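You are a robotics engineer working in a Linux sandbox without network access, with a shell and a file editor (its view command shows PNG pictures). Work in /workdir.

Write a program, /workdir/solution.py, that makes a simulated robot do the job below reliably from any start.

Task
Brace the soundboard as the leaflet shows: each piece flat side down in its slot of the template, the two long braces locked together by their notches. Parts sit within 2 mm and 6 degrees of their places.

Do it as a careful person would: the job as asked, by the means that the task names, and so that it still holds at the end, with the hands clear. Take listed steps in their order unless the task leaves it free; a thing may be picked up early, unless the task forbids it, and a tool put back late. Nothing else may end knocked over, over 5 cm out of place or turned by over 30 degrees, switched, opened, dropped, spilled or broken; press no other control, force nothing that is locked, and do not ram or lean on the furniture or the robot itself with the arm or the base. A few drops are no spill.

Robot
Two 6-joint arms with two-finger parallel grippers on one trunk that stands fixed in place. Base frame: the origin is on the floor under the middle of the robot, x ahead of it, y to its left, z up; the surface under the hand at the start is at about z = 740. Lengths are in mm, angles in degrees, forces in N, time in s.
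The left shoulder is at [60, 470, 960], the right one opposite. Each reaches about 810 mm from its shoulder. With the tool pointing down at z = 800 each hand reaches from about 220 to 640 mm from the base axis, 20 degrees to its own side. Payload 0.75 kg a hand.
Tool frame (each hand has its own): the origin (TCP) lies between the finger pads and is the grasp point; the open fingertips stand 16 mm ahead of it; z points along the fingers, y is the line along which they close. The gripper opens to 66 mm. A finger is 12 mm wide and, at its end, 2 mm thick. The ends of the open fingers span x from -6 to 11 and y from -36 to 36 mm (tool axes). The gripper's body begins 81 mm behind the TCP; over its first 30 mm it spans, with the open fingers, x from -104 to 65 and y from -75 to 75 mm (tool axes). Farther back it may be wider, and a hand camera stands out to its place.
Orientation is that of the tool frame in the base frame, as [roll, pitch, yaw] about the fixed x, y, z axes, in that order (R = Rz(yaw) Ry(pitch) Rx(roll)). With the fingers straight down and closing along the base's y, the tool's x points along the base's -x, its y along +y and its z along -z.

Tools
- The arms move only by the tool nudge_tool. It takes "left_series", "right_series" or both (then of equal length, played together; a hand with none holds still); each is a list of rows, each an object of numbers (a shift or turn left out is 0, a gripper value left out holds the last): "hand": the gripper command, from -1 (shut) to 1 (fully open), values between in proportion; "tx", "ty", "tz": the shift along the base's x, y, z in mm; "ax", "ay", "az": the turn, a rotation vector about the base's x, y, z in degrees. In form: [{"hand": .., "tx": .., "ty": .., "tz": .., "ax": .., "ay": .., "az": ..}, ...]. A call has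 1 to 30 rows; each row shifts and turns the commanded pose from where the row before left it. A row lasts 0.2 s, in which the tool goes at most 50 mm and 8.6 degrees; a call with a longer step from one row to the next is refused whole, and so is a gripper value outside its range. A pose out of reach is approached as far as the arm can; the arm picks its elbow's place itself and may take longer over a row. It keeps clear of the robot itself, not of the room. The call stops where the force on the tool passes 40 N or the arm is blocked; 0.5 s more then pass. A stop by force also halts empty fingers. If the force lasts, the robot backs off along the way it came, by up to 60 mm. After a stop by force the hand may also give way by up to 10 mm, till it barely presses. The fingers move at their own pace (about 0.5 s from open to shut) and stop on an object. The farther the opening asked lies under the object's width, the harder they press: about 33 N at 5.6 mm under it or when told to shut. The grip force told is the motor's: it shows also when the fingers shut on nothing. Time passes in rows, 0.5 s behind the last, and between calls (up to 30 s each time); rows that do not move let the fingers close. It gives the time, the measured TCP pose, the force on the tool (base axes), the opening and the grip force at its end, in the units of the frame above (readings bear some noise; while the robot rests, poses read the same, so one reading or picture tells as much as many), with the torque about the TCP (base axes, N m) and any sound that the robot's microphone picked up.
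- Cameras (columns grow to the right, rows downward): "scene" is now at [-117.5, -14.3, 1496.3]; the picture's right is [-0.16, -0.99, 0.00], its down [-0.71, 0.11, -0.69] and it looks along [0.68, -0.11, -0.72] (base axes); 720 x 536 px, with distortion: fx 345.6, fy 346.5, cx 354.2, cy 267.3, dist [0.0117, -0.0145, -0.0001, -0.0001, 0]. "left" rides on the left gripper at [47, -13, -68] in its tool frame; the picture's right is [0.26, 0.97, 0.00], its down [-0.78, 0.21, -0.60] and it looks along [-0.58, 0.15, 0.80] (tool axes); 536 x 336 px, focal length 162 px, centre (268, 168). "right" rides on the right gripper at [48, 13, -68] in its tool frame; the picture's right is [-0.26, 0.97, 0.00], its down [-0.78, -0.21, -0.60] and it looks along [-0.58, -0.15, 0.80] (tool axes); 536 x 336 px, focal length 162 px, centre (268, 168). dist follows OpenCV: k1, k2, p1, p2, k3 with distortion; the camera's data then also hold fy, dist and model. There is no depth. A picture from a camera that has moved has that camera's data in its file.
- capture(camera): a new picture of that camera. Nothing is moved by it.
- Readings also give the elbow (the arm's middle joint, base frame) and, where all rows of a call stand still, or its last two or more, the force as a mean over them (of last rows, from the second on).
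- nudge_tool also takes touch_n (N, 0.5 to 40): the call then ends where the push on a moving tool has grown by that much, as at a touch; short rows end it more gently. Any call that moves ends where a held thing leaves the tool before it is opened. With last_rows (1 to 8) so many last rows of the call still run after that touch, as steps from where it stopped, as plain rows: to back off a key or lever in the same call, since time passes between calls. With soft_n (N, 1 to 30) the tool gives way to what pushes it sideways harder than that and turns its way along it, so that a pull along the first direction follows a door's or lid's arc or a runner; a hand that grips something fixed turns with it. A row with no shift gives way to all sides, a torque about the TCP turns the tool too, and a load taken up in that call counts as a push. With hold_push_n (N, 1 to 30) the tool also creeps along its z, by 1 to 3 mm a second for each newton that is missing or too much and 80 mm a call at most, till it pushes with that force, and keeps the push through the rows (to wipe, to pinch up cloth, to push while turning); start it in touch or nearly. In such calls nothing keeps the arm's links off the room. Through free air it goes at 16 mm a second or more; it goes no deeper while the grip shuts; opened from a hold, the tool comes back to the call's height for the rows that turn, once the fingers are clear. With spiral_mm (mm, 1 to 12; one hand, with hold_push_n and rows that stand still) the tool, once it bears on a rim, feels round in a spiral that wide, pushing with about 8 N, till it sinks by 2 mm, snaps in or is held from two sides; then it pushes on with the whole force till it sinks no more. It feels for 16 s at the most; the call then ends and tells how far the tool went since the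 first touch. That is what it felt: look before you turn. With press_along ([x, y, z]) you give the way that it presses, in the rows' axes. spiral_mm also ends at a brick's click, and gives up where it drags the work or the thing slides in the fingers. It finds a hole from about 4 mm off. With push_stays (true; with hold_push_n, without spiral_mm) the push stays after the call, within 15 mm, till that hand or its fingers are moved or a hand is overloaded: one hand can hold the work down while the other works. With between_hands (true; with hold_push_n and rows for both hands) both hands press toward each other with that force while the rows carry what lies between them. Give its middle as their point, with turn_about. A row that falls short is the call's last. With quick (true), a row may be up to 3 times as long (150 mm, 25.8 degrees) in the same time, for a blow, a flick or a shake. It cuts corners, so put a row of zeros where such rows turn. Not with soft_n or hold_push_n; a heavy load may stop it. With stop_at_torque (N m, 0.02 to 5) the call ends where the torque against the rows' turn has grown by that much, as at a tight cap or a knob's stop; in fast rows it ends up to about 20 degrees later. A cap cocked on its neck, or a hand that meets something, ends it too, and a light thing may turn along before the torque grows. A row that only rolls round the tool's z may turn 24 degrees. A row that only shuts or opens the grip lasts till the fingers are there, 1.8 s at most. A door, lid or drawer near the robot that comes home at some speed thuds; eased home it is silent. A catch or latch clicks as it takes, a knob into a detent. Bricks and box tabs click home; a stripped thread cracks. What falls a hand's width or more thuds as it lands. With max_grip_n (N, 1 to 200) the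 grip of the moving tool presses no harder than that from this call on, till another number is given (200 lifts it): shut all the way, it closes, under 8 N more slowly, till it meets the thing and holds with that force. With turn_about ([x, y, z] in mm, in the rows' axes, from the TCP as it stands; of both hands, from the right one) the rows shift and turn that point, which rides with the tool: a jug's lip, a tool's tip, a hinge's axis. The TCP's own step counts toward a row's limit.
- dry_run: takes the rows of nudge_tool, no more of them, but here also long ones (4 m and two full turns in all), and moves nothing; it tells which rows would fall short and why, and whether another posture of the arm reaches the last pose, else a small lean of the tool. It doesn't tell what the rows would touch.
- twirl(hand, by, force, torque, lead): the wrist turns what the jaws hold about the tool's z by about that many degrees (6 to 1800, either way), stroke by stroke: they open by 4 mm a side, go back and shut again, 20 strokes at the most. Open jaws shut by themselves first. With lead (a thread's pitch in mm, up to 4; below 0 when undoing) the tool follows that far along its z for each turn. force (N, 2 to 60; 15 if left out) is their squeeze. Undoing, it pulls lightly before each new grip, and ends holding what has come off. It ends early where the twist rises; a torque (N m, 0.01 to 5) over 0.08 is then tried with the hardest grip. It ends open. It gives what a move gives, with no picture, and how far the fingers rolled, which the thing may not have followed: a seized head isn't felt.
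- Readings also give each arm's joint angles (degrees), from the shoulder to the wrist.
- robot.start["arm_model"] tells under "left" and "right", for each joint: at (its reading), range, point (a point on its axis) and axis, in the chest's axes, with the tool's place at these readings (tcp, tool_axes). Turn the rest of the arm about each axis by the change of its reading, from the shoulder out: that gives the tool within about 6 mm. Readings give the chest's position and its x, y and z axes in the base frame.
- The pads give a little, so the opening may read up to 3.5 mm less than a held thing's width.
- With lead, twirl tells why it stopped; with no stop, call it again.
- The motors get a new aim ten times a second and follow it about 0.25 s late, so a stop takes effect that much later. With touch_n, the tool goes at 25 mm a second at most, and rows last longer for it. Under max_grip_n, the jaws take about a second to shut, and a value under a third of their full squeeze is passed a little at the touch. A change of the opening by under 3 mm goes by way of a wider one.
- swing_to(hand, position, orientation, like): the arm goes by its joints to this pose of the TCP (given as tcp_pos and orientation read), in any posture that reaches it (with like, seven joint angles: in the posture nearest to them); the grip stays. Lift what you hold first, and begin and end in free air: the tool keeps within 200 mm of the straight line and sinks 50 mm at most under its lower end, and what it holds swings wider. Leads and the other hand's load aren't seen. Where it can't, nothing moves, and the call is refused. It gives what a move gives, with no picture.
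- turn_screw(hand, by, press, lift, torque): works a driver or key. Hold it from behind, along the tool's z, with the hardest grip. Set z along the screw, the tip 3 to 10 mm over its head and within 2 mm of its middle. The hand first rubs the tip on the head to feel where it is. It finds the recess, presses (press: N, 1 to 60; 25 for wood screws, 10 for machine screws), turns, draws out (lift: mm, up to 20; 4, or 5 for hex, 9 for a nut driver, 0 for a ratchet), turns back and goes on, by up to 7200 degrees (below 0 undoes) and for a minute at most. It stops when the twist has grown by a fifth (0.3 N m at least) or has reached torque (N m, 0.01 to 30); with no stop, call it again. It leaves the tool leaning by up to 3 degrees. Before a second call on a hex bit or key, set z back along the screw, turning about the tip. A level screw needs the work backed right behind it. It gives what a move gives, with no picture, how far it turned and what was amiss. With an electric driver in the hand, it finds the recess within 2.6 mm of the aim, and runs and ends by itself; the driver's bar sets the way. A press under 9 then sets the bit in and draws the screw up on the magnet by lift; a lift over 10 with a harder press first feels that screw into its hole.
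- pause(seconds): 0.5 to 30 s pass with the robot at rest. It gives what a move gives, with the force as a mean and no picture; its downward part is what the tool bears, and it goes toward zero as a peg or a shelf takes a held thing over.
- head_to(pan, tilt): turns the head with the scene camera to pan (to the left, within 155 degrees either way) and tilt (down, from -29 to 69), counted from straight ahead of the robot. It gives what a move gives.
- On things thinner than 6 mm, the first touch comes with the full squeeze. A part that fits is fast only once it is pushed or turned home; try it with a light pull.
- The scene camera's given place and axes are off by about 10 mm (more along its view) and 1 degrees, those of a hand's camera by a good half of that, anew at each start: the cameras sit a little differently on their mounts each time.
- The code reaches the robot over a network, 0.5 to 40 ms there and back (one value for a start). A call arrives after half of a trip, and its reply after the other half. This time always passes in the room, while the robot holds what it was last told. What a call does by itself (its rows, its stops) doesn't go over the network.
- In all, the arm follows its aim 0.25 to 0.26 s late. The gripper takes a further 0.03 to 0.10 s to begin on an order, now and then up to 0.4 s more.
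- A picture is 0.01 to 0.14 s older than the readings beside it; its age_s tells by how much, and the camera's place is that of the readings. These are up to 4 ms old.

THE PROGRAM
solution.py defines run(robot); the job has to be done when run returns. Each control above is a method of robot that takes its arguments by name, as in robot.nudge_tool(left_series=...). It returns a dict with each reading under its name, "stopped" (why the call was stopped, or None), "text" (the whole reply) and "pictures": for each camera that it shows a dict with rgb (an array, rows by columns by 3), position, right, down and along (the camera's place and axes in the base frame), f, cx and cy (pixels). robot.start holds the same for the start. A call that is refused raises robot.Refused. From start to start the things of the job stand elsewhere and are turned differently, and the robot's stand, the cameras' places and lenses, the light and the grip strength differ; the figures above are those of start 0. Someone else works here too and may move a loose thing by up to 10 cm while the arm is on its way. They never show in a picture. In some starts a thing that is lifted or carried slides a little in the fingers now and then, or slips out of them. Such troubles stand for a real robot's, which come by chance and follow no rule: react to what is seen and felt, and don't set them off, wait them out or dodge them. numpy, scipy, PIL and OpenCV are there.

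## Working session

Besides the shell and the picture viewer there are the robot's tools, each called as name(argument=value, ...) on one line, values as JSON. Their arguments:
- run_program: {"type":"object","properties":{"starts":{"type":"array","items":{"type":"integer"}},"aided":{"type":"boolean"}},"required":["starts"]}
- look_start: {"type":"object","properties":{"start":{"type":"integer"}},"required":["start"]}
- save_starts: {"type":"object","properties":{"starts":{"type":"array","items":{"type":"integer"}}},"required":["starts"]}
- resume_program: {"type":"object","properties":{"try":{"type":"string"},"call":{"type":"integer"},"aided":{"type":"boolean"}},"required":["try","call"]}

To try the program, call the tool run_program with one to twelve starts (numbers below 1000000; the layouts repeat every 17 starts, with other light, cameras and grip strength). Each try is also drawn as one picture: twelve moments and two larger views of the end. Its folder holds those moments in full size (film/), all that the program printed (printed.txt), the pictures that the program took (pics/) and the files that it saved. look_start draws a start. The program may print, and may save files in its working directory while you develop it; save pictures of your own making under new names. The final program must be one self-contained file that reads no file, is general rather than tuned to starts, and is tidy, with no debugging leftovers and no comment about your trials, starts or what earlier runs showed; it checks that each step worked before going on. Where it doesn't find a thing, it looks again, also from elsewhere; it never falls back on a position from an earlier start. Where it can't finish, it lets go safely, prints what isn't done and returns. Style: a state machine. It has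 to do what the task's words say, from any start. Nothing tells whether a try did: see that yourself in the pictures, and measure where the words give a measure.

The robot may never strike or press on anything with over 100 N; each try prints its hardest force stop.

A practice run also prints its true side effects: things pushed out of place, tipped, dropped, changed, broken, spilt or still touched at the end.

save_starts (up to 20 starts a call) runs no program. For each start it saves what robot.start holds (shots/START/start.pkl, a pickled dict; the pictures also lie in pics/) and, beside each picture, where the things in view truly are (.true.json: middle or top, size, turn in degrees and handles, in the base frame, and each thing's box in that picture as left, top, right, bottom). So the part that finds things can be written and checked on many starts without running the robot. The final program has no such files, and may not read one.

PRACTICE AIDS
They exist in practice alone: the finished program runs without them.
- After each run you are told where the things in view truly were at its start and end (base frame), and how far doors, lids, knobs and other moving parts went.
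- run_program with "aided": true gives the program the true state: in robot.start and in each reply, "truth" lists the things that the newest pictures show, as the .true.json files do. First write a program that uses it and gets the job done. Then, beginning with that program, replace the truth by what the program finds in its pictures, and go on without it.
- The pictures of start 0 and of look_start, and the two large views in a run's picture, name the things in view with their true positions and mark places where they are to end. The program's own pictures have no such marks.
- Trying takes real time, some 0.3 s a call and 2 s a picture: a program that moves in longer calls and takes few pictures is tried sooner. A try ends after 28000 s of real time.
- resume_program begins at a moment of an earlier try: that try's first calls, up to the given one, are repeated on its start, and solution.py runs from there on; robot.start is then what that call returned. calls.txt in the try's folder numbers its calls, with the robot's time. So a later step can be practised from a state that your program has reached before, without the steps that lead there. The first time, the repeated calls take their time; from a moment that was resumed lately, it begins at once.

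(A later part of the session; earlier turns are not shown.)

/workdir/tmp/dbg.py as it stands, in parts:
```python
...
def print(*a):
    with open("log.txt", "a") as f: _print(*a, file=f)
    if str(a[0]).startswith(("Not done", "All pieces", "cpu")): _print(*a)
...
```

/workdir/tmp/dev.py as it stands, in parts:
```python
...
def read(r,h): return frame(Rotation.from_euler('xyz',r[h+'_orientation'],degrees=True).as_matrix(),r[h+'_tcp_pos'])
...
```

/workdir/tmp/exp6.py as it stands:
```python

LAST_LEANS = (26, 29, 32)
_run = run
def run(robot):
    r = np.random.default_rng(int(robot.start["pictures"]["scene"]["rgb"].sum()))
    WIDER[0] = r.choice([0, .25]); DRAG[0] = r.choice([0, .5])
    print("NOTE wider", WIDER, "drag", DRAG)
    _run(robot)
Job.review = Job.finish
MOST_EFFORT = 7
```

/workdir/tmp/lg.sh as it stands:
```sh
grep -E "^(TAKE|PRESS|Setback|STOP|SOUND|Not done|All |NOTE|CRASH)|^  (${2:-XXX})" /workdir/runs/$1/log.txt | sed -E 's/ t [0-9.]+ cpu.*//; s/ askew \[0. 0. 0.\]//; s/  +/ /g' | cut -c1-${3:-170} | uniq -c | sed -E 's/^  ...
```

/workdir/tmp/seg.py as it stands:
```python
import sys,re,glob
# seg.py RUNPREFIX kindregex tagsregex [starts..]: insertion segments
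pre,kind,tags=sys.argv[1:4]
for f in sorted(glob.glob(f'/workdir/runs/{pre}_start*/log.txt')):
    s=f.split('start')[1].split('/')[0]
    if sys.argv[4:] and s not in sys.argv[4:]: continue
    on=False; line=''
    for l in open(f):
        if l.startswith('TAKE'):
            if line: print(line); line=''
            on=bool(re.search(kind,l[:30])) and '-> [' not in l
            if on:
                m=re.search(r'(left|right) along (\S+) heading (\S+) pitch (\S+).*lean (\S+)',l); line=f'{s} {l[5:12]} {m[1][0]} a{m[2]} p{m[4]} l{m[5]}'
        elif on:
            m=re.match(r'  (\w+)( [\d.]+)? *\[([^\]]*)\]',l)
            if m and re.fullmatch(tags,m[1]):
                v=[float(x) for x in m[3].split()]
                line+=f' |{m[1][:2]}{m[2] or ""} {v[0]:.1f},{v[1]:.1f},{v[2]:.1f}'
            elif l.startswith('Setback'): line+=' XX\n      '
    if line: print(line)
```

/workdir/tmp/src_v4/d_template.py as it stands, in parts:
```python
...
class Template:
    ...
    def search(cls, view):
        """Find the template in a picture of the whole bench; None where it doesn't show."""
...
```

run_program(starts=[14,31,48,65,82,99,15,32,49,66,83,100])

```text
start 14: the program ran to its end; ended at 488 s after 221 calls; force stops 0; side effects: none; picture: runs/019_start14/film.png
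truly, at the start (base frame, mm): notched long brace middle [549.0, 242.0, 748.0], turned 4.0 degrees; lapped long brace middle [549.0, 280.0, 748.0], turned -1.0 degrees; thick cross bar middle [469.0, -321.0, 748.0], turned 1.0 degrees; long tone bar middle [538.0, 335.0, 746.0], turned 2.0 degrees; short tone bar middle [548.0, 454.0, 746.0], turned 38.0 degrees; finger brace middle [699.0, -312.0, 745.0], turned 45.0 degrees; finger brace middle [617.0, -340.0, 745.0], turned -8.0 degrees; finger brace middle [677.0, -377.0, 745.0], turned -163.0 degrees; finger brace middle [584.0, -381.0, 745.0], turned 31.0 degrees; bridge plate middle [518.0, -369.0, 753.0], turned 93.0 degrees; flat neck brace middle [471.0, -438.0, 757.0], turned 1.0 degrees; ribbed rest middle [471.0, -407.0, 747.0], turned -89.0 degrees
truly, at the end (base frame, mm): notched long brace middle [549.0, 242.0, 748.0], turned 4.0 degrees; lapped long brace middle [549.0, 280.0, 748.0], turned -1.0 degrees; thick cross bar middle [469.0, -321.0, 748.0], turned 1.0 degrees; long tone bar middle [538.0, 335.0, 746.0], turned 2.0 degrees; short tone bar middle [548.0, 454.0, 746.0], turned 38.0 degrees; finger brace middle [699.0, -312.0, 745.0], turned 45.0 degrees; finger brace middle [610.0, -54.0, 760.0], turned -45.0 degrees; finger brace middle [677.0, -377.0, 745.0], turned -163.0 degrees; finger brace middle [584.0, -381.0, 745.0], turned 31.0 degrees; bridge plate middle [518.0, -369.0, 753.0], turned 93.0 degrees; flat neck brace middle [471.0, -438.0, 757.0], turned 1.0 degrees; ribbed rest middle [471.0, -407.0, 747.0], turned -89.0 degrees
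Not done: far upper finger brace
cpu 58 wall 562

start 31: the program ran to its end; ended at 300 s after 129 calls; force stops 0; side effects: none; picture: runs/019_start31/film.png
truly, at the start (base frame, mm): notched long brace middle [549.0, 242.0, 748.0], turned 4.0 degrees; lapped long brace middle [549.0, 280.0, 748.0], turned -1.0 degrees; thick cross bar middle [469.0, -321.0, 748.0], turned 1.0 degrees; long tone bar middle [538.0, 335.0, 746.0], turned 2.0 degrees; short tone bar middle [548.0, 454.0, 746.0], turned 38.0 degrees; finger brace middle [699.0, -312.0, 745.0], turned 45.0 degrees; finger brace middle [617.0, -340.0, 745.0], turned -8.0 degrees; finger brace middle [677.0, -377.0, 745.0], turned -163.0 degrees; finger brace middle [584.0, -381.0, 745.0], turned 31.0 degrees; bridge plate middle [518.0, -369.0, 753.0], turned 93.0 degrees; flat neck brace middle [471.0, -438.0, 757.0], turned 1.0 degrees; ribbed rest middle [471.0, -407.0, 747.0], turned -89.0 degrees
truly, at the end (base frame, mm): notched long brace middle [549.0, 242.0, 748.0], turned 4.0 degrees; lapped long brace middle [549.0, 280.0, 748.0], turned -1.0 degrees; thick cross bar middle [469.0, -321.0, 748.0], turned 1.0 degrees; long tone bar middle [538.0, 335.0, 746.0], turned 2.0 degrees; short tone bar middle [548.0, 454.0, 746.0], turned 38.0 degrees; finger brace middle [699.0, -312.0, 745.0], turned 45.0 degrees; finger brace middle [610.0, -55.0, 760.0], turned -45.0 degrees; finger brace middle [677.0, -377.0, 745.0], turned -163.0 degrees; finger brace middle [603.0, -157.0, 760.0], turned 90.0 degrees; bridge plate middle [518.0, -369.0, 753.0], turned 93.0 degrees; flat neck brace middle [471.0, -438.0, 757.0], turned 1.0 degrees; ribbed rest middle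 [471.0, -407.0, 747.0], turned -89.0 degrees
All pieces are in their slots.
cpu 50 wall 383

start 48: the program ran to its end; ended at 497 s after 219 calls; force stops 0; side effects: none; picture: runs/019_start48/film.png
truly, at the start (base frame, mm): notched long brace middle [549.0, 243.0, 748.0], turned 4.0 degrees; lapped long brace middle [549.0, 280.0, 748.0], turned -1.0 degrees; thick cross bar middle [469.0, -321.0, 748.0], turned 1.0 degrees; long tone bar middle [538.0, 336.0, 746.0], turned 2.0 degrees; short tone bar middle [548.0, 454.0, 746.0], turned 38.0 degrees; finger brace middle [699.0, -312.0, 745.0], turned 45.0 degrees; finger brace middle [617.0, -340.0, 745.0], turned -8.0 degrees; finger brace middle [677.0, -377.0, 745.0], turned -163.0 degrees; finger brace middle [584.0, -380.0, 745.0], turned 31.0 degrees; bridge plate middle [518.0, -369.0, 753.0], turned 93.0 degrees; flat neck brace middle [471.0, -438.0, 757.0], turned 1.0 degrees; ribbed rest middle [471.0, -407.0, 747.0], turned -89.0 degrees
truly, at the end (base frame, mm): notched long brace middle [549.0, 243.0, 748.0], turned 4.0 degrees; lapped long brace middle [549.0, 280.0, 748.0], turned -1.0 degrees; thick cross bar middle [469.0, -321.0, 748.0], turned 1.0 degrees; long tone bar middle [538.0, 336.0, 746.0], turned 2.0 degrees; short tone bar middle [548.0, 454.0, 746.0], turned 38.0 degrees; finger brace middle [699.0, -312.0, 745.0], turned 45.0 degrees; finger brace middle [609.0, -56.0, 761.0], turned -45.0 degrees; finger brace middle [677.0, -377.0, 745.0], turned -163.0 degrees; finger brace middle [584.0, -380.0, 745.0], turned 31.0 degrees; bridge plate middle [518.0, -369.0, 753.0], turned 93.0 degrees; flat neck brace middle [471.0, -438.0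, 757.0], turned 1.0 degrees; ribbed rest middle [471.0, -407.0, 747.0], turned -89.0 degrees
Not done: far lower finger brace, far upper finger brace
cpu 54 wall 544

start 65: the program ran to its end; ended at 337 s after 127 calls; force stops 0; side effects: none; picture: runs/019_start65/film.png
truly, at the start (base frame, mm): notched long brace middle [549.0, 242.0, 748.0], turned 4.0 degrees; lapped long brace middle [549.0, 280.0, 748.0], turned -1.0 degrees; thick cross bar middle [469.0, -321.0, 748.0], turned 1.0 degrees; long tone bar middle [538.0, 335.0, 746.0], turned 2.0 degrees; short tone bar middle [548.0, 454.0, 746.0], turned 38.0 degrees; finger brace middle [699.0, -312.0, 745.0], turned 45.0 degrees; finger brace middle [617.0, -340.0, 745.0], turned -8.0 degrees; finger brace middle [677.0, -377.0, 745.0], turned -163.0 degrees; finger brace middle [584.0, -381.0, 745.0], turned 31.0 degrees; bridge plate middle [518.0, -369.0, 753.0], turned 93.0 degrees; flat neck brace middle [471.0, -438.0, 757.0], turned 1.0 degrees; ribbed rest middle [471.0, -407.0, 747.0], turned -89.0 degrees
truly, at the end (base frame, mm): notched long brace middle [549.0, 242.0, 748.0], turned 4.0 degrees; lapped long brace middle [549.0, 280.0, 748.0], turned -1.0 degrees; thick cross bar middle [469.0, -321.0, 748.0], turned 1.0 degrees; long tone bar middle [538.0, 335.0, 746.0], turned 2.0 degrees; short tone bar middle [548.0, 454.0, 746.0], turned 38.0 degrees; finger brace middle [699.0, -312.0, 745.0], turned 45.0 degrees; finger brace middle [608.0, -56.0, 761.0], turned -45.0 degrees; finger brace middle [677.0, -377.0, 745.0], turned -163.0 degrees; finger brace middle [584.0, -381.0, 745.0], turned 31.0 degrees; bridge plate middle [518.0, -369.0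, 753.0], turned 93.0 degrees; flat neck brace middle [471.0, -438.0, 757.0], turned 1.0 degrees; ribbed rest middle [471.0, -407.0, 747.0], turned -89.0 degrees
Not done: far lower finger brace, far upper finger brace
cpu 50 wall 397

start 82: the program ran to its end; ended at 378 s after 167 calls; force stops 0; side effects: none; picture: runs/019_start82/film.png
truly, at the start (base frame, mm): notched long brace middle [549.0, 242.0, 748.0], turned 4.0 degrees; lapped long brace middle [549.0, 280.0, 748.0], turned -1.0 degrees; thick cross bar middle [469.0, -321.0, 748.0], turned 1.0 degrees; long tone bar middle [538.0, 335.0, 746.0], turned 2.0 degrees; short tone bar middle [548.0, 454.0, 746.0], turned 38.0 degrees; finger brace middle [699.0, -312.0, 745.0], turned 45.0 degrees; finger brace middle [617.0, -340.0, 745.0], turned -8.0 degrees; finger brace middle [677.0, -377.0, 745.0], turned -163.0 degrees; finger brace middle [584.0, -381.0, 745.0], turned 31.0 degrees; bridge plate middle [518.0, -369.0, 753.0], turned 93.0 degrees; flat neck brace middle [471.0, -438.0, 757.0], turned 1.0 degrees; ribbed rest middle [471.0, -407.0, 747.0], turned -89.0 degrees
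truly, at the end (base frame, mm): notched long brace middle [549.0, 242.0, 748.0], turned 4.0 degrees; lapped long brace middle [549.0, 280.0, 748.0], turned -1.0 degrees; thick cross bar middle [469.0, -321.0, 748.0], turned 1.0 degrees; long tone bar middle [538.0, 335.0, 746.0], turned 2.0 degrees; short tone bar middle [548.0, 454.0, 746.0], turned 38.0 degrees; finger brace middle [699.0, -312.0, 745.0], turned 45.0 degrees; finger brace middle [609.0, -55.0, 760.0], turned -45.0 degrees; finger brace middle [677.0, -377.0, 745.0], turned -163.0 degrees; finger brace middle [603.0, -157.0, 760.0], turned 90.0 degrees; bridge plate middle [518.0, -369.0, 753.0], turned 93.0 degrees; flat neck brace middle [471.0, -438.0, 757.0], turned 1.0 degrees; ribbed rest middle [471.0, -407.0, 747.0], turned -89.0 degrees
All pieces are in their slots.
cpu 52 wall 460

start 99: the program ran to its end; ended at 347 s after 146 calls; force stops 0; side effects: none; picture: runs/019_start99/film.png
truly, at the start (base frame, mm): notched long brace middle [549.0, 242.0, 748.0], turned 4.0 degrees; lapped long brace middle [549.0, 280.0, 748.0], turned -1.0 degrees; thick cross bar middle [469.0, -321.0, 748.0], turned 1.0 degrees; long tone bar middle [538.0, 335.0, 746.0], turned 2.0 degrees; short tone bar middle [548.0, 454.0, 746.0], turned 38.0 degrees; finger brace middle [699.0, -312.0, 745.0], turned 45.0 degrees; finger brace middle [617.0, -340.0, 745.0], turned -8.0 degrees; finger brace middle [677.0, -377.0, 745.0], turned -163.0 degrees; finger brace middle [584.0, -381.0, 745.0], turned 31.0 degrees; bridge plate middle [518.0, -369.0, 753.0], turned 93.0 degrees; flat neck brace middle [471.0, -438.0, 757.0], turned 1.0 degrees; ribbed rest middle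 [471.0, -407.0, 747.0], turned -89.0 degrees
truly, at the end (base frame, mm): notched long brace middle [549.0, 242.0, 748.0], turned 4.0 degrees; lapped long brace middle [549.0, 280.0, 748.0], turned -1.0 degrees; thick cross bar middle [469.0, -321.0, 748.0], turned 1.0 degrees; long tone bar middle [538.0, 335.0, 746.0], turned 2.0 degrees; short tone bar middle [548.0, 454.0, 746.0], turned 38.0 degrees; finger brace middle [699.0, -312.0, 745.0], turned 45.0 degrees; finger brace middle [610.0, -54.0, 760.0], turned -45.0 degrees; finger brace middle [677.0, -377.0, 745.0], turned -163.0 degrees; finger brace middle [603.0, -157.0, 760.0], turned 90.0 degrees; bridge plate middle [518.0, -369.0, 753.0], turned 93.0 degrees; flat neck brace middle [471.0, -438.0, 757.0], turned 1.0 degrees; ribbed rest middle [471.0, -407.0, 747.0], turned -89.0 degrees
All pieces are in their slots.
cpu 57 wall 429

start 15: the program ran to its end; ended at 475 s after 222 calls; force stops 0; side effects: none; picture: runs/019_start15/film.png
truly, at the start (base frame, mm): notched long brace middle [603.0, 242.0, 748.0], turned -2.0 degrees; lapped long brace middle [506.0, 292.0, 748.0], turned 1.0 degrees; thick cross bar middle [465.0, -311.0, 748.0], turned 0.0 degrees; long tone bar middle [597.0, 320.0, 746.0], turned -2.0 degrees; short tone bar middle [545.0, 468.0, 746.0], turned 165.0 degrees; finger brace middle [685.0, -379.0, 745.0], turned -107.0 degrees; finger brace middle [622.0, -425.0, 745.0], turned -73.0 degrees; finger brace middle [607.0, -502.0, 745.0], turned 13.0 degrees; bridge plate middle [563.0, -363.0, 742.0], turned 104.0 degrees; flat neck brace middle [482.0, -427.0, 757.0], turned 8.0 degrees; ribbed rest middle [478.0, -397.0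, 747.0], turned -82.0 degrees
truly, at the end (base frame, mm): notched long brace middle [603.0, 242.0, 748.0], turned -2.0 degrees; lapped long brace middle [506.0, 292.0, 748.0], turned 1.0 degrees; thick cross bar middle [465.0, -311.0, 748.0], turned 0.0 degrees; long tone bar middle [597.0, 320.0, 746.0], turned -2.0 degrees; short tone bar middle [545.0, 468.0, 746.0], turned 165.0 degrees; finger brace middle [685.0, -379.0, 745.0], turned -107.0 degrees; finger brace middle [603.0, -158.0, 760.0], turned 90.0 degrees; finger brace middle [610.0, -54.0, 760.0], turned -45.0 degrees; finger brace middle [607.0, -502.0, 745.0], turned 13.0 degrees; bridge plate middle [563.0, -363.0, 742.0], turned 104.0 degrees; flat neck brace middle [482.0, -427.0, 757.0], turned 8.0 degrees; ribbed rest middle [478.0, -397.0, 747.0], turned -82.0 degrees
All pieces are in their slots.
cpu 61 wall 552

start 32: the program ran to its end; ended at 409 s after 172 calls; force stops 0; side effects: none; picture: runs/019_start32/film.png
truly, at the start (base frame, mm): notched long brace middle [603.0, 242.0, 748.0], turned -2.0 degrees; lapped long brace middle [506.0, 292.0, 748.0], turned 1.0 degrees; thick cross bar middle [465.0, -311.0, 748.0], turned 0.0 degrees; long tone bar middle [597.0, 320.0, 746.0], turned -2.0 degrees; short tone bar middle [545.0, 468.0, 746.0], turned 165.0 degrees; finger brace middle [685.0, -379.0, 745.0], turned -107.0 degrees; finger brace middle [679.0, -331.0, 745.0], turned -2.0 degrees; finger brace middle [622.0, -425.0, 745.0], turned -73.0 degrees; finger brace middle [607.0, -502.0, 745.0], turned 13.0 degrees; bridge plate middle [563.0, -363.0, 742.0], turned 104.0 degrees; flat neck brace middle [482.0, -427.0, 757.0],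 turned 8.0 degrees; ribbed rest middle [478.0, -397.0, 747.0], turned -82.0 degrees
truly, at the end (base frame, mm): notched long brace middle [603.0, 242.0, 748.0], turned -2.0 degrees; lapped long brace middle [506.0, 292.0, 748.0], turned 1.0 degrees; thick cross bar middle [465.0, -311.0, 748.0], turned 0.0 degrees; long tone bar middle [597.0, 320.0, 746.0], turned -2.0 degrees; short tone bar middle [545.0, 468.0, 746.0], turned 165.0 degrees; finger brace middle [685.0, -379.0, 745.0], turned -107.0 degrees; finger brace middle [780.0, -310.0, 745.0], turned -13.0 degrees; finger brace middle [610.0, -54.0, 760.0], turned -45.0 degrees; finger brace middle [603.0, -157.0, 760.0], turned 90.0 degrees; bridge plate middle [563.0, -363.0, 742.0], turned 104.0 degrees; flat neck brace middle [482.0, -427.0, 757.0], turned 8.0 degrees; ribbed rest middle [478.0, -397.0, 747.0], turned -82.0 degrees
All pieces are in their slots.
cpu 57 wall 483

start 49: the program ran to its end; ended at 508 s after 240 calls; force stops 0; side effects: none; picture: runs/019_start49/film.png
truly, at the start (base frame, mm): notched long brace middle [603.0, 242.0, 748.0], turned -2.0 degrees; lapped long brace middle [506.0, 292.0, 748.0], turned 1.0 degrees; thick cross bar middle [465.0, -311.0, 748.0], turned 0.0 degrees; long tone bar middle [597.0, 320.0, 746.0], turned -2.0 degrees; short tone bar middle [545.0, 468.0, 746.0], turned 165.0 degrees; finger brace middle [685.0, -379.0, 745.0], turned -107.0 degrees; finger brace middle [679.0, -331.0, 745.0], turned -2.0 degrees; finger brace middle [622.0, -425.0, 745.0], turned -73.0 degrees; finger brace middle [607.0, -502.0, 745.0], turned 13.0 degrees; bridge plate middle [563.0, -363.0, 742.0], turned 104.0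 degrees; flat neck brace middle [482.0, -427.0, 757.0], turned 8.0 degrees; ribbed rest middle [478.0, -397.0, 747.0], turned -82.0 degrees
truly, at the end (base frame, mm): notched long brace middle [603.0, 242.0, 748.0], turned -2.0 degrees; lapped long brace middle [506.0, 292.0, 748.0], turned 1.0 degrees; thick cross bar middle [465.0, -311.0, 748.0], turned 0.0 degrees; long tone bar middle [597.0, 320.0, 746.0], turned -2.0 degrees; short tone bar middle [545.0, 468.0, 746.0], turned 165.0 degrees; finger brace middle [685.0, -379.0, 745.0], turned -107.0 degrees; finger brace middle [603.0, -159.0, 760.0], turned 90.0 degrees; finger brace middle [609.0, -53.0, 760.0], turned -45.0 degrees; finger brace middle [607.0, -502.0, 745.0], turned 13.0 degrees; bridge plate middle [563.0, -363.0, 742.0], turned 104.0 degrees; flat neck brace middle [482.0, -427.0, 757.0], turned 8.0 degrees; ribbed rest middle [478.0, -397.0, 747.0], turned -82.0 degrees
All pieces are in their slots.
cpu 59 wall 617

start 66: the program ran to its end; ended at 401 s after 181 calls; force stops 0; side effects: none; picture: runs/019_start66/film.png
truly, at the start (base frame, mm): notched long brace middle [603.0, 242.0, 748.0], turned -2.0 degrees; lapped long brace middle [506.0, 292.0, 748.0], turned 1.0 degrees; thick cross bar middle [465.0, -311.0, 748.0], turned 0.0 degrees; long tone bar middle [597.0, 320.0, 746.0], turned -2.0 degrees; short tone bar middle [545.0, 468.0, 746.0], turned 165.0 degrees; finger brace middle [685.0, -379.0, 745.0], turned -107.0 degrees; finger brace middle [679.0, -331.0, 745.0], turned -2.0 degrees; finger brace middle [622.0, -425.0, 745.0], turned -73.0 degrees; finger brace middle [607.0, -502.0, 745.0], turned 13.0 degrees; bridge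 plate middle [563.0, -363.0, 742.0], turned 104.0 degrees; flat neck brace middle [482.0, -427.0, 757.0], turned 8.0 degrees; ribbed rest middle [478.0, -397.0, 747.0], turned -82.0 degrees
truly, at the end (base frame, mm): notched long brace middle [603.0, 242.0, 748.0], turned -2.0 degrees; lapped long brace middle [506.0, 292.0, 748.0], turned 1.0 degrees; thick cross bar middle [465.0, -311.0, 748.0], turned 0.0 degrees; long tone bar middle [597.0, 320.0, 746.0], turned -2.0 degrees; short tone bar middle [545.0, 468.0, 746.0], turned 165.0 degrees; finger brace middle [685.0, -379.0, 745.0], turned -107.0 degrees; finger brace middle [603.0, -158.0, 760.0], turned 90.0 degrees; finger brace middle [609.0, -55.0, 760.0], turned -45.0 degrees; finger brace middle [607.0, -502.0, 745.0], turned 13.0 degrees; bridge plate middle [563.0, -363.0, 742.0], turned 104.0 degrees; flat neck brace middle [482.0, -427.0, 757.0], turned 8.0 degrees; ribbed rest middle [478.0, -397.0, 747.0], turned -82.0 degrees
All pieces are in their slots.
cpu 52 wall 495

start 83: the program ran to its end; ended at 536 s after 247 calls; force stops 0; side effects: none; picture: runs/019_start83/film.png
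truly, at the start (base frame, mm): notched long brace middle [603.0, 242.0, 748.0], turned -2.0 degrees; lapped long brace middle [506.0, 292.0, 748.0], turned 1.0 degrees; thick cross bar middle [465.0, -311.0, 748.0], turned 0.0 degrees; long tone bar middle [597.0, 320.0, 746.0], turned -2.0 degrees; short tone bar middle [544.0, 468.0, 746.0], turned 165.0 degrees; finger brace middle [685.0, -379.0, 745.0], turned -107.0 degrees; finger brace middle [679.0, -331.0, 745.0], turned -2.0 degrees; finger brace middle [622.0, -425.0, 745.0], turned -73.0 degrees; finger brace middle [607.0, -502.0, 745.0], turned 13.0 degrees; bridge plate middle [563.0, -363.0, 742.0], turned 104.0 degrees; flat neck brace middle [483.0, -427.0, 757.0], turned 8.0 degrees; ribbed rest middle [478.0, -396.0, 747.0], turned -82.0 degrees
truly, at the end (base frame, mm): notched long brace middle [603.0, 242.0, 748.0], turned -2.0 degrees; lapped long brace middle [506.0, 292.0, 748.0], turned 1.0 degrees; thick cross bar middle [465.0, -311.0, 748.0], turned 0.0 degrees; long tone bar middle [597.0, 320.0, 746.0], turned -2.0 degrees; short tone bar middle [544.0, 468.0, 746.0], turned 165.0 degrees; finger brace middle [685.0, -379.0, 745.0], turned -107.0 degrees; finger brace middle [679.0, -331.0, 745.0], turned -2.0 degrees; finger brace middle [608.0, -56.0, 761.0], turned -45.0 degrees; finger brace middle [607.0, -502.0, 745.0], turned 13.0 degrees; bridge plate middle [563.0, -363.0, 742.0], turned 104.0 degrees; flat neck brace middle [483.0, -427.0, 757.0], turned 8.0 degrees; ribbed rest middle [478.0, -396.0, 747.0], turned -82.0 degrees
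Not done: far lower finger brace, far upper finger brace
cpu 54 wall 596

start 100: the program ran to its end; ended at 488 s after 213 calls; force stops 0; side effects: none; picture: runs/019_start100/film.png
truly, at the start (base frame, mm): notched long brace middle [603.0, 242.0, 748.0], turned -2.0 degrees; lapped long brace middle [506.0, 292.0, 748.0], turned 1.0 degrees; thick cross bar middle [465.0, -311.0, 748.0], turned 0.0 degrees; long tone bar middle [597.0, 320.0, 746.0], turned -2.0 degrees; short tone bar middle [545.0, 468.0, 746.0], turned 165.0 degrees; finger brace middle [685.0, -379.0, 745.0], turned -107.0 degrees; finger brace middle [679.0, -331.0, 745.0], turned -2.0 degrees; finger brace middle [622.0, -425.0, 745.0], turned -73.0 degrees; finger brace middle [607.0, -502.0, 745.0], turned 13.0 degrees; bridge plate middle [563.0, -363.0, 742.0], turned 104.0 degrees; flat neck brace middle [482.0, -427.0, 757.0], turned 8.0 degrees; ribbed rest middle [478.0, -397.0, 747.0], turned -82.0 degrees
truly, at the end (base frame, mm): notched long brace middle [603.0, 242.0, 748.0], turned -2.0 degrees; lapped long brace middle [506.0, 292.0, 748.0], turned 1.0 degrees; thick cross bar middle [465.0, -311.0, 748.0], turned 0.0 degrees; long tone bar middle [597.0, 320.0, 746.0], turned -2.0 degrees; short tone bar middle [545.0, 468.0, 746.0], turned 165.0 degrees; finger brace middle [685.0, -379.0, 745.0], turned -107.0 degrees; finger brace middle [609.0, -55.0, 761.0], turned -45.0 degrees; finger brace middle [622.0, -425.0, 745.0], turned -73.0 degrees; finger brace middle [607.0, -502.0, 745.0], turned 13.0 degrees; bridge plate middle [563.0, -363.0, 742.0], turned 104.0 degrees; flat neck brace middle [482.0, -427.0, 757.0], turned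 8.0 degrees; ribbed rest middle [478.0, -397.0, 747.0], turned -82.0 degrees
Not done: far lower finger brace, far upper finger brace
cpu 55 wall 545
```

```bash
cd /workdir; cat > tmp/lean.py <<'E'
import re,glob,sys
for f in sorted(glob.glob(f'/workdir/runs/{sys.argv[1]}_start*/log.txt')):
    s=f.split('start')[1].split('/')[0]; out=s+' '; chk=''
    for l in open(f):
        v=lambda l,k=-1:[float(x) for x in re.findall(r'\[([^\]]*)\]',l)[k].split()]
        if 'CHECK' in l: a=v(l); chk=' C(%.1f,%.1f,%.1f r%.0f)'%tuple(a[:4]); continue
        if chk and not l.startswith('  fit'): out+=chk; chk=''
        if l.startswith('NOTE'): out+=re.sub(r'np.float64|[\[\]()]|NOTE|ider|rag| ','',l.strip())
        elif l.startswith('TAKE'): out+='\n   T'+(re.search(r'-> far (\w)',l) or [0,'relay'])[1]+re.search(r'lean (\S+)\.?',l)[1].replace('.0','')+' tilt'+re.search(r'tilt (\d+)',l)[1]
        elif l.startswith('  seen'): a=v(l,0); out+=' se(%.1f,%.1f,%.1f)'%tuple(a[:3])
        elif l.startswith('  opened'): a=v(l,0); out+=' op(%.1f,%.1f)'%tuple(a[1:3])
        elif l.startswith('PRESS'): out+=' P'
        elif l.startswith('Setback'): out+=' X' if re.search("go in|seated",l) else ' ['+l[9:].strip().replace('the finger brace','')[:26]+']'
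    print(out+chk)
E
python tmp/lean.py 019
```

```text
100 w0.0d0.0
   Tl29 tilt0 se(0.9,1.2,0.7) op(2.7,1.4) C(0.8,1.2,0.6 r21) X P C(0.6,1.1,0.9 r23) X P C(0.6,1.3,1.6 r35) X P C(0.7,1.8,1.9 r41) X
   Tl29 tilt41 se(1.2,1.2,0.8) op(0.8,0.8) C(0.8,1.2,0.7 r22) X P C(0.6,1.1,1.0 r25) X P C(0.7,1.1,1.0 r24) X
14 w0.0d0.5
   Tl-29 tilt0 se(-1.2,-1.1,1.4) op(-3.0,3.0) C(-0.7,-2.3,1.7 r-45) X
   Tl-29 tilt45 se(-1.0,-1.1,1.7) op(-2.9,3.5) C(-0.7,-2.0,1.6 r-43) X [no hand can bring  to its ]
   Tl-29 tilt45 se(1.0,-1.4,3.0) op(-2.3,3.2) C(-0.7,-1.6,0.9 r-26) X P C(-0.5,-0.4,-0.2 r0)
15 w0.0d0.5
   Tl-29 tilt0 se(-0.9,-0.8,1.6) op(-1.8,1.0) C(-0.8,-1.4,1.2 r-32) X P C(-0.6,-3.1,2.0 r-51) X
   Tl-29 tilt51 se(-0.9,-1.7,0.6) op(-2.8,1.7) C(-0.7,-1.3,0.8 r-24) X P C(-0.8,-0.4,-0.3 r1)
   Tu-26 tilt0 se(0.4,-0.6,2.1) op(-2.9,3.4) C(0.6,-0.2,-0.2 r-0)
31 w0.0d0.0
   Tl-29 tilt0 se(-1.2,-1.6,0.1) op(-3.0,2.7) C(-0.9,-0.1,-0.5 r-0)
   Tu-26 tilt0 se(0.8,-0.9,0.7) op(-4.1,3.4) C(0.7,-0.1,-0.2 r-0)
32 w0.0d0.0
   Tl-29 tilt0 se(-1.0,-1.2,0.6) op(-1.6,0.4) C(-0.8,-1.3,0.7 r-22) X P C(-0.7,-0.2,-0.1 r1) [ isn't where it should be]
   Tu-26 tilt0 [the fingers missed ] [no hand can bring  to its ]
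   Tu-26 tilt0 se(1.1,-1.2,0.6) op(-3.2,1.4) C(0.8,-0.2,-0.2 r-0)
48 w0.25d0.0
   Tl-29 tilt0 se(-0.9,-1.6,0.7) op(-4.6,3.7) C(-0.8,-1.5,0.8 r-25) X P C(-0.6,-1.3,1.1 r-26) X P C(-0.6,-2.3,1.6 r-36) X P C(-0.7,-3.0,1.2 r-45) X
   Tl-29 tilt45 se(-1.1,-1.5,0.5) op(-4.5,3.5) C(-0.8,-1.4,1.0 r-28) X P C(-0.6,-1.3,1.6 r-35) X P C(-0.7,-1.7,1.2 r-32) X
49 w0.25d0.0
   Tl-26 tilt0 se(-2.1,0.5,5.3) X se(0.7,-1.1,1.4) op(-3.9,3.5) C(0.7,-1.1,0.6 r-19) X P C(0.8,-0.4,-0.0 r0)
   Tu26 tilt0 se(-2.7,0.6,2.4) X se(0.2,2.3,1.7) op(7.8,4.7) C(-0.0,3.1,2.1 r51) X
   Tu26 tilt51 se(0.7,0.7,1.4) op(1.6,1.6) C(0.6,0.1,-0.4 r1)
65 w0.25d0.5
   Tl-29 tilt0 se(-1.2,-1.3,0.5) op(-5.0,3.9) C(-0.7,-2.1,1.6 r-42) X [no hand can bring  to its ] [no hand can bring  to its ] [no hand can bring  to its ]
66 w0.0d0.5
   Tl-26 tilt0 se(-1.2,-0.8,0.6) op(-1.9,1.3) C(-0.6,-1.1,0.5 r-19) X P C(-0.7,-0.0,-0.4 r1)
   Tu-26 tilt0 se(3.1,2.7,3.3) X se(-0.9,-1.6,1.0) op(-3.0,3.5) C(0.3,-0.5,-0.3 r-1)
82 w0.25d0.5
   Tl-29 tilt0 se(-0.9,-1.3,0.6) op(-3.4,4.1) C(-0.7,-1.1,0.6 r-19) X P C(-0.5,0.3,-0.2 r1)
   Tu-26 tilt0 se(1.4,-1.4,0.4) op(-4.2,3.2) C(0.8,-0.9,0.8 r-20) X P C(0.8,-0.3,-0.4 r0)
83 w0.25d0.0
   Tl-29 tilt0 se(-0.8,-1.1,1.4) op(-4.2,4.3) C(-0.8,-1.3,1.1 r-30) X P C(-0.7,-1.4,1.5 r-35) X P C(-0.7,-1.6,1.6 r-39) X
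   Tl-29 tilt39 se(-0.9,-1.2,1.6) op(-3.7,4.3) C(-0.8,-1.6,1.1 r-30) X P C(-0.7,-1.3,1.7 r-36) X P C(-0.7,-2.2,2.0 r-46) X
   Tl-29 tilt46 se(-0.9,-1.0,1.0) op(-2.1,1.9) C(-0.8,-1.3,1.2 r-32) X
99 w0.25d0.5
   Tl-29 tilt1 se(-0.9,-1.1,1.0) op(-3.9,4.2) C(-0.8,-1.3,0.6 r-21) X P C(-0.7,-0.4,-0.4 r1)
   Tu-26 tilt0 se(1.2,-1.3,0.5) op(-3.6,3.0) C(0.8,-0.2,-0.3 r-0)
```

```bash
cd /workdir && python tmp/seg.py 019 "finger" "slid|flat|seen|eased|opened" 14 48 65 83 100 | cut -c1-200; grep -h -A6 "^PRESS" runs/019_start{15,99,82,66}/log.txt | grep -E "PRESS|touch|slid|drawn" | sed -E 's/  +/ /g; s/ F .*//' | cut -c1-110
```

```text
100 finger  r a0 p20 l29 |sl 4.5 -2.7,-0.0,2.5 |sl 3.5 1.1,1.1,1.7 |fl 2.0,1.1,0.5 |se 0.9,1.2,0.7 |ea 0.8,1.7,0.8 |op 0.7,2.7,1.4 XX
       XX
       XX
       XX
      
100 finger  r a0 p10 l29 |sl 2.5 -3.1,-0.6,2.5 |sl 4.5 0.5,0.4,2.5 |fl 0.9,0.4,0.8 |se 1.2,1.2,0.8 |ea 1.0,1.3,0.7 |op 0.7,0.8,0.8 XX
       XX
       XX
      
14 finger  r a0 p10 l-29 |sl 7.5 3.2,-0.6,3.3 |sl 6.0 0.3,-1.3,2.7 |fl -0.8,-1.3,1.8 |se -1.2,-1.1,1.4 |ea -1.2,-1.4,1.2 |op -0.7,-3.0,3.0 XX
      
14 finger  r a0 p10 l-29 |sl 7.5 2.9,-0.8,2.9 |sl 11.0 1.9,-1.4,2.6 |fl -0.2,-1.6,2.1 |se -1.0,-1.1,1.7 |ea -0.8,-1.6,1.5 |op -1.1,-2.9,3.5 XX
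       XX
      
14 finger  r a8 p10 l-29 |sl 9.0 3.1,-0.8,4.6 |sl 11.0 0.7,-2.0,3.6 |fl -1.4,-1.3,3.3 |se 1.0,-1.4,3.0 |ea 1.5,-2.1,2.6 |op 1.4,-2.3,3.2 XX
       |sl 1.5 -2.5,0.5,1.1
48 finger  r a0 p10 l-29 |sl 3.5 1.9,0.1,2.9 |sl 3.5 -1.3,-0.9,2.1 |fl -2.0,-0.9,1.0 |se -0.9,-1.6,0.7 |ea -0.8,-2.0,0.4 |op -1.0,-4.6,3.7 XX
       XX
       XX
       XX
      
48 finger  r a0 p10 l-29 |sl 6.0 1.9,-0.3,2.1 |sl 7.5 0.6,-2.2,0.5 |fl -1.0,-1.2,0.1 |se -1.1,-1.5,0.5 |ea -1.1,-2.5,0.4 |op -1.1,-4.5,3.5 XX
       XX
       XX
      
65 finger  r a0 p10 l-29 |sl 3.5 3.4,0.1,1.0 |sl 6.0 -0.6,-0.6,0.5 |fl -1.7,-0.5,-0.4 |se -1.2,-1.3,0.5 |ea -1.0,-2.5,0.2 |op -1.1,-5.0,3.9 XX
       XX
       XX
       XX
      
83 finger  r a0 p10 l-29 |sl 6.0 2.9,-0.2,3.4 |sl 4.5 -1.2,-1.2,3.1 |fl -2.1,-1.0,1.7 |se -0.8,-1.1,1.4 |ea -0.7,-1.7,1.3 |op -0.6,-4.2,4.3 XX
       XX
       XX
      
83 finger  r a0 p10 l-29 |sl 6.0 2.4,-0.4,3.9 |sl 9.0 0.9,-2.4,2.8 |fl -0.5,-1.7,1.9 |se -0.9,-1.2,1.6 |ea -0.7,-1.7,1.7 |op -0.7,-3.7,4.3 XX
       XX
       XX
      
83 finger  r a0 p10 l-29 |sl 2.5 2.4,0.4,2.8 |sl 6.0 0.2,-1.0,2.2 |fl -0.6,-0.8,1.1 |se -0.9,-1.0,1.0 |ea -0.8,-1.3,0.8 |op -0.7,-2.1,1.9 XX
      
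PRESS finger brace right [ 0.35 0. 11. ] [ -0.8 -1.35 1.17 -32.18 -0.14 0.11] call 89
 touch [ 1.15 -1.16 0.85 0.16 -0. 0.17]
 slid 2.5 [-2.19 -0.94 1.23 0.05 -0.91 0.23]
 drawn [ 0.39 -1.28 1.37 0.03 -0.1 0.09]
PRESS finger brace right [ 0.12 0. 11. ] [ -0.72 -1.29 0.77 -23.87 -0.09 0.27] call 151
 touch [-1.13 -1.56 0.42 -0.06 -0.27 -0.17]
 slid 1.5 [-3.86 -1.4 2.52 0.01 -1.47 -0.28]
 drawn [-3.77 -1.65 2.58 -0.04 -1.47 -0.36]
PRESS finger brace right [-0.05 0. 11. ] [ -0.84 -1.26 0.61 -21.36 -0.02 0.16] call 86
 touch [-0.98 0.59 -0.2 -0.2 -0.32 0.09]
 slid 1.5 [-3. 1.21 1.43 -0.08 -1.31 0.28]
 drawn [-2.67 1.08 1.38 -0.11 -1.61 0.22]
PRESS finger brace right [-0.01 0. 11. ] [ -0.74 -1.05 0.56 -19.04 -0.02 0.11] call 82
 touch [-2.09 -0.47 0.72 0.03 -0.43 -0.08]
 slid 1.5 [-4.8 0.25 3.04 0.01 -1.62 0.05]
 drawn [-5.01 0.26 3.55 0.14 -1.83 -0.19]
PRESS finger brace right [-0.56 0. 11. ] [ 0.82 -0.88 0.78 -20.23 0.17 0.02] call 147
 touch [ 2.62 -0.04 1. 0.06 0.42 -0.01]
 slid 4.5 [ 0.23 -1.3 1. 0.19 -0.1 -0.29]
 drawn [ 3.28 0.16 0.81 -0.07 0.71 -0.11]
PRESS finger brace right [-0.36 0. 11. ] [ -0.56 -1.11 0.48 -18.65 0.07 0.2 ] call 82
 touch [-1.52 0.12 0.64 -0.03 -0.36 0.09]
 slid 1.5 [-4.17 0.35 2.36 -0.05 -1.26 0.15]
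 drawn [-5.07 0.67 3.05 0.09 -1.66 0.05]
```

```bash
cd /workdir && L=$(grep -n "isn't where" runs/019_start32/log.txt | head -1 | cut -d: -f1); tail -n +$((L-1)) runs/019_start32/log.txt | head -12 | sed -E 's/  +/ /g; s/ sd \[[^]]*\]//; s/ t [0-9.]+ cpu.*//' | cut -c1-200; cd tmp; python - <<'E'
import cv2, numpy as np, glob, re
f=sorted(glob.glob('../runs/019_start32/pics/*_scene.png'))[-1]
a=cv2.resize(cv2.imread(f)[130:340,300:630],(660,420),interpolation=cv2.INTER_CUBIC)
L=open('../runs/019_start32/log.txt').read().split('\n'); i=[k for k,l in enumerate(L) if 'fingers missed' in l][0]
n=[re.search(r'fit(\d+)',l)[1] for l in L[:i+3] if l.startswith('  fit')][-2:]
print(n)
b=[cv2.imread(f'../runs/019_start32/fit{k}.jpg') for k in n]
cv2.imwrite('v.png',np.vstack([np.hstack([a,b[1][:,:660]]),b[0][:,:1320]]))
E
```

```text
 fit013 finger brace [0. 0. 0. 0. 0. 0.] hits [0] [58] share 0.00 strain 0 [1]
Setback: the finger brace isn't where it should be
 fit014 finger brace [ 0.49 0.61 -0.09 -0.22 0.04 -3.21] hits [58] [58] share 1.00 strain 1 [1]
TAKE finger brace [ 762.4 -304.6 739.9] yaw 1 tilt 0 right along -8 heading 0 pitch 41 open 25 askew [-9. -3. 27.] -> far upper finger brace lean -26 call 106
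 fit015 finger brace [ 0.15 -0.08 -0.04 -0.26 0.02 -0.05] hits [58, 39] [58, 39] share 1.00 strain 1 [1, 0]
 grasp [-1.75 0.85 0. -0.07 -0.33 0.25] F [-8.3 -3. 4.9] open 24.8 call 118
Setback: the fingers missed the finger brace
 fit016 finger brace [ 6.15 2.07 0.11 -0.12 0.04 -12.96] hits [57] [58] share 0.98 strain 13 [1]
Setback: no hand can bring the finger brace to its slot
 fit017 finger brace [ 1.24 0.33 -0.08 0.02 0.02 -0.19] hits [58] [58] share 1.00 strain 0 [0]
TAKE finger brace [ 597. -495.2 739.9] yaw 14 tilt 0 right along 0 heading 0 pitch 10 open 20 askew [0. 0. 0.] -> far upper finger brace lean -26 call 134
 fit018 finger brace [ 0.07 0.02 -0.09 0.23 0.03 -0.09] hits [58, 57] [58, 58] share 0.99 strain 1 [0, 0]
['015', '016']
```

View /workdir/tmp/v.png

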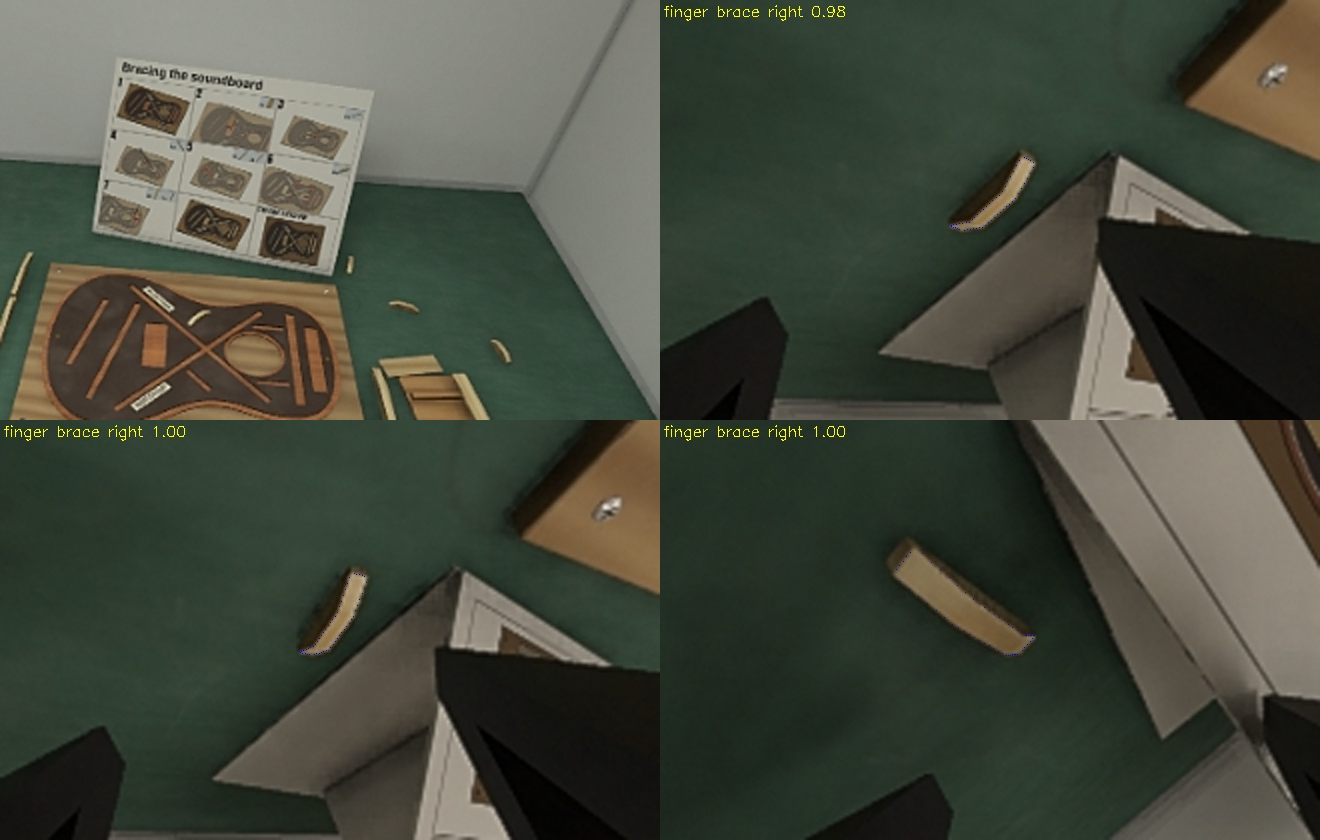

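```bash
cd /workdir && python tmp/seg.py 018 "plate|neck" "hover|landed|slid|flat" | sed -E 's/ +/ /g' | grep -v "^ *$" | cut -c1-170; bash tmp/lg.sh 018_start49 "grasp" | head -9 | cut -c1-130;  bash tmp/lg.sh 018_start44 "grasp|fit" | sed -n 6,12p | sed -E 's/ sd \[[^]]*\]//' | cut -c1-150
```

```text
36 bridge r a10 p10 l0 |ho 2.9,1.9,16.8 |la 0.7,-1.1,5.8 |sl 1.5 3.3,-8.7,3.1 |sl 1.5 -3.5,-4.5,1.1 |fl -1.7,-2.4,1.8 XX
 |sl 1.5 -0.9,3.0,2.2 XX
 |sl 2.5 -3.1,4.5,1.2 XX
36 bridge r a30 p41 l0 |ho 3.3,-1.4,14.4 |la 2.2,-2.7,3.6 |sl 1.5 -0.3,0.7,2.2 |sl 2.5 -1.0,-1.2,-2.8 |fl -0.5,-0.9,0.5
39 bridge r a-10 p0 l0 |ho -2.9,-1.5,16.8 |la -0.6,0.1,7.0 |sl 4.5 -0.5,0.7,4.7 |sl 6.0 0.4,0.5,2.7 |fl 0.8,0.3,0.5
39 flat ne r a-10 p0 l0 |ho -3.7,1.4,17.0 |la -5.3,-0.1,7.5 |sl 2.5 -7.0,-1.7,7.1 |sl 2.5 1.0,-0.0,7.1 |fl 0.3,-0.2,0.0
40 bridge l a10 p10 l0 |ho 4.8,-2.9,19.2 |la 2.0,0.0,7.8 |sl 6.0 0.4,0.5,4.6 |sl 9.0 0.1,0.9,4.4 |fl -0.0,0.5,0.6
40 flat ne r a10 p0 l0 |ho 3.4,-0.2,16.7 |la 3.3,2.5,11.5 |sl 3.5 2.5,-1.6,8.4 |sl 2.5 -1.0,-0.8,6.4 |fl -0.6,-0.3,-0.2
41 bridge r a10 p-12 l0 |ho 3.2,1.1,15.5 |la 4.1,2.3,9.8 |sl 4.5 4.9,-0.7,8.7 |sl 9.0 -0.1,-0.7,4.7 |fl -0.2,-0.6,0.3
41 flat ne r a10 p0 l0 |ho -2.3,0.6,20.7 |la -1.5,1.8,14.2 |sl 3.5 0.5,-1.9,12.1 |sl 6.0 1.1,1.0,10.2 |fl 0.3,0.9,0.4
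43 bridge r a10 p10 l0 |ho 2.8,1.8,16.6 |la 3.9,3.4,9.5 |sl 1.5 1.6,-1.5,2.5 |sl 1.5 -5.3,8.6,28.6 |fl -7.4,5.0,3.3 XX
43 bridge l a-30 p20 l0 |ho -2.8,-1.6,14.2 |la -5.3,0.7,1.6 |sl 1.5 -5.0,11.0,-3.6 |sl 1.5 2.0,8.7,-2.7 |fl 6.6,4.4,2.0 XX
43 bridge l a-30 p20 l0 |ho -3.5,-2.0,13.8 |la -6.1,0.4,1.7 |sl 2.5 -7.3,0.8,-1.7 |sl 1.5 2.5,6.7,-2.1 |fl 6.2,3.3,2.4 XX
43 bridge l a-30 p20 l0 |ho -4.0,-1.1,14.2 |la -7.0,0.3,-0.1 |sl 2.5 -8.8,0.8,-3.2 |sl 1.5 2.6,7.4,-3.8 |fl 5.6,4.8,2.5 XX
43 bridge l a-30 p20 l0 |ho -3.3,-1.7,14.1 |la -3.7,-2.1,6.2 |sl 3.5 -4.1,0.4,4.1 |sl 6.0 -0.0,-0.2,-0.8 |fl 0.6,-0.5,-0.3
44 bridge r a-20 p10 l0 |ho -2.5,-1.2,14.4 |la -4.2,-1.9,9.1 |sl 2.5 -2.3,0.9,6.0 |sl 6.0 0.3,0.9,3.4 |fl 0.7,0.1,0.6
44 flat ne r a10 p0 l0 |ho -2.0,0.9,21.4 |la -2.3,1.2,14.8 |sl 3.5 -2.0,-2.0,12.6 |sl 6.0 1.1,1.0,9.5 |fl 0.3,0.9,-0.0
45 bridge r a20 p20 l0 |ho 3.6,1.3,13.7 |la 2.0,-0.5,3.5 |sl 1.5 1.6,-4.0,1.4 |sl 1.5 -2.4,-1.2,0.3 |fl -1.1,0.8,0.2 XX
 XX
45 bridge r a30 p28 l0 |ho 3.8,1.7,13.6 |la 1.5,-0.7,2.9 |sl 3.5 -0.3,-0.8,3.2 |sl 2.5 -0.7,-0.7,2.0 |fl -0.8,-0.6,-0.2
45 flat ne r a10 p0 l0 |ho -2.6,1.0,21.0 |la -1.7,1.4,14.6 |sl 3.5 0.2,-2.3,11.1 |sl 6.0 1.0,1.2,7.4 |fl 0.4,0.7,-0.2
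46 bridge l a10 p10 l0 |ho 2.9,-2.1,16.9 |la 1.7,0.2,6.3 |sl 4.5 1.5,0.8,3.1 |sl 9.0 0.3,0.2,5.2 |fl -0.1,0.4,0.0
46 flat ne r a10 p0 l0 |ho 3.1,1.8,17.0 |la 1.8,-0.2,8.2 |sl 2.5 0.8,-1.6,6.8 |sl 4.5 -0.6,-0.6,6.1 |fl -0.6,0.0,-0.2
47 bridge r a-10 p10 l0 |ho -3.0,-1.3,16.4 |la -1.2,0.4,5.8 |sl 6.0 -1.0,0.5,4.0 |sl 9.0 -0.2,1.7,5.5 |fl 0.3,0.6,0.6
47 flat ne r a-10 p0 l0 |ho -3.0,1.4,16.5 |la -2.7,1.5,10.7 |sl 2.5 -4.1,-1.5,8.0 |sl 3.5 0.9,-0.8,7.0 |fl 0.3,-0.3,0.2
48 bridge r a10 p20 l0 |ho -1.4,-0.8,22.3 |la -3.4,-2.9,18.6 |sl 4.5 -2.0,1.2,12.9 |sl 7.5 1.5,1.4,14.3 |fl 1.3,0.6,1.3
48 flat ne r a10 p0 l0 |ho 3.2,0.9,17.4 |la 2.4,-0.0,6.9 |sl 4.5 9.5,-24.0,3.6 |sl 1.5 -2.9,-3.5,4.2 |fl -2.6,-2.4,-0.4 XX
 |sl 1.5 -5.2,-0.5,0.9 XX
 |sl 3.5 -2.4,-1.9,1.3 XX
48 flat ne r a-10 p10 l0 |ho -3.2,1.2,17.3 |la -4.6,0.3,7.2 |sl 6.0 -7.3,-1.1,5.7 |sl 4.5 0.6,-0.2,5.3 |fl 0.7,1.0,-0.7
49 bridge r a10 p20 l0 XX
49 bridge r a-10 p20 l0 XX
49 bridge l a0 p20 l0 XX
49 bridge l a0 p20 l0 |ho -2.4,1.9,19.1 |la -3.2,3.1,14.2 |sl 1.5 -4.3,-2.1,10.3 |sl 7.5 0.6,-1.8,6.9 |fl 0.5,-1.4,0.1
50 bridge r a-10 p10 l0 |ho -2.9,-1.3,16.1 |la -4.7,-4.5,11.7 |sl 6.0 -3.7,0.4,8.2 |sl 11.0 -0.3,-0.1,6.8 |fl 0.4,-0.2,0.6
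50 flat ne r a-10 p0 l0 |ho -2.8,0.5,17.3 |la -6.6,-0.4,8.6 |sl 1.5 -7.0,-1.8,6.7 |sl 6.0 0.6,-0.6,6.2 |fl 0.5,-0.6,-0.3
TAKE bridge plate [ 574.3 -374.3 740.7] yaw 104 tilt 0 right along 30 heading 180 pitch 20 open 45 -> [471. 4. 758.] lean 0 call 5
 grasp [-0.46 0.14 -1.53 -0.04 -0.38 0.13] F [1.9 2.5 9.3] open 45.3 call 59
Setback: something keeps the fingers off the bridge plate
TAKE bridge plate [ 574.4 -374.3 740.6] yaw 104 tilt 0 right along 10 heading 180 pitch 20 open 45 -> bridge plate lean 0 call 75
 grasp [-1.17 1.81 -4.62 -0.44 -0.08 -0.4 ] F [-0.7 -0.1 11.6] open 44.7 call 85
Setback: something keeps the fingers off the bridge plate
TAKE bridge plate [ 574.5 -374.3 740.7] yaw 104 tilt 0 right along -10 heading 0 pitch 20 open 40 -> bridge plate lean 0 call 101
 grasp [-1.44 -1.13 -4.23 0.44 0.01 -0.1 ] F [ 4.8 0.5 13. ] open 40.3 call 113
Setback: something keeps the fingers off the bridge plate
 fit005 bridge plate [ 0.65 -0.39 1.34 5.8 -0.68 0.04] hits [105, 0, 112] [116, 0, 116] share 0.94 strain 1 [1, 0, 0]
 fit006 bridge plate [ 2.85 -0.37 -2.04 0.55 2.13 -1.65] hits [85, 79, 62] [89, 86, 87] share 0.86 strain 28 [1, 0, 0]
 fit007 bridge plate [ -2.94 0.78 -2.3 6. -10.26 3.3 ] hits [79, 42, 60] [81, 78, 62] share 0.82 strain 11 [1, 0, 0]
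 fit008 bridge plate [ 2.03 -2.3 -2.4 -8.87 -4.08 3.77] hits [38, 55, 0] [83, 82, 11] share 0.53 strain 4 [1, 0, 0]
TAKE bridge plate [ 391.7 -361.1 751.7] yaw 145 tilt 47 right along 0 heading 180 pitch 20 open 45 askew [-20. 0. 7.] -> [395. -22. 758.] lean 0 call 
 fit009 bridge plate [ 0.36 0.52 0.1 -0.4 -0.21 0.23] hits [107, 0, 112, 113] [116, 0, 116, 116] share 0.95 strain 6 [1, 0, 0, 0]
 grasp [-0.99 0.08 -1.99 -0.2 -0.18 -0.12] F [ 0. 2.7 11.5] open 44.3 call 71
```

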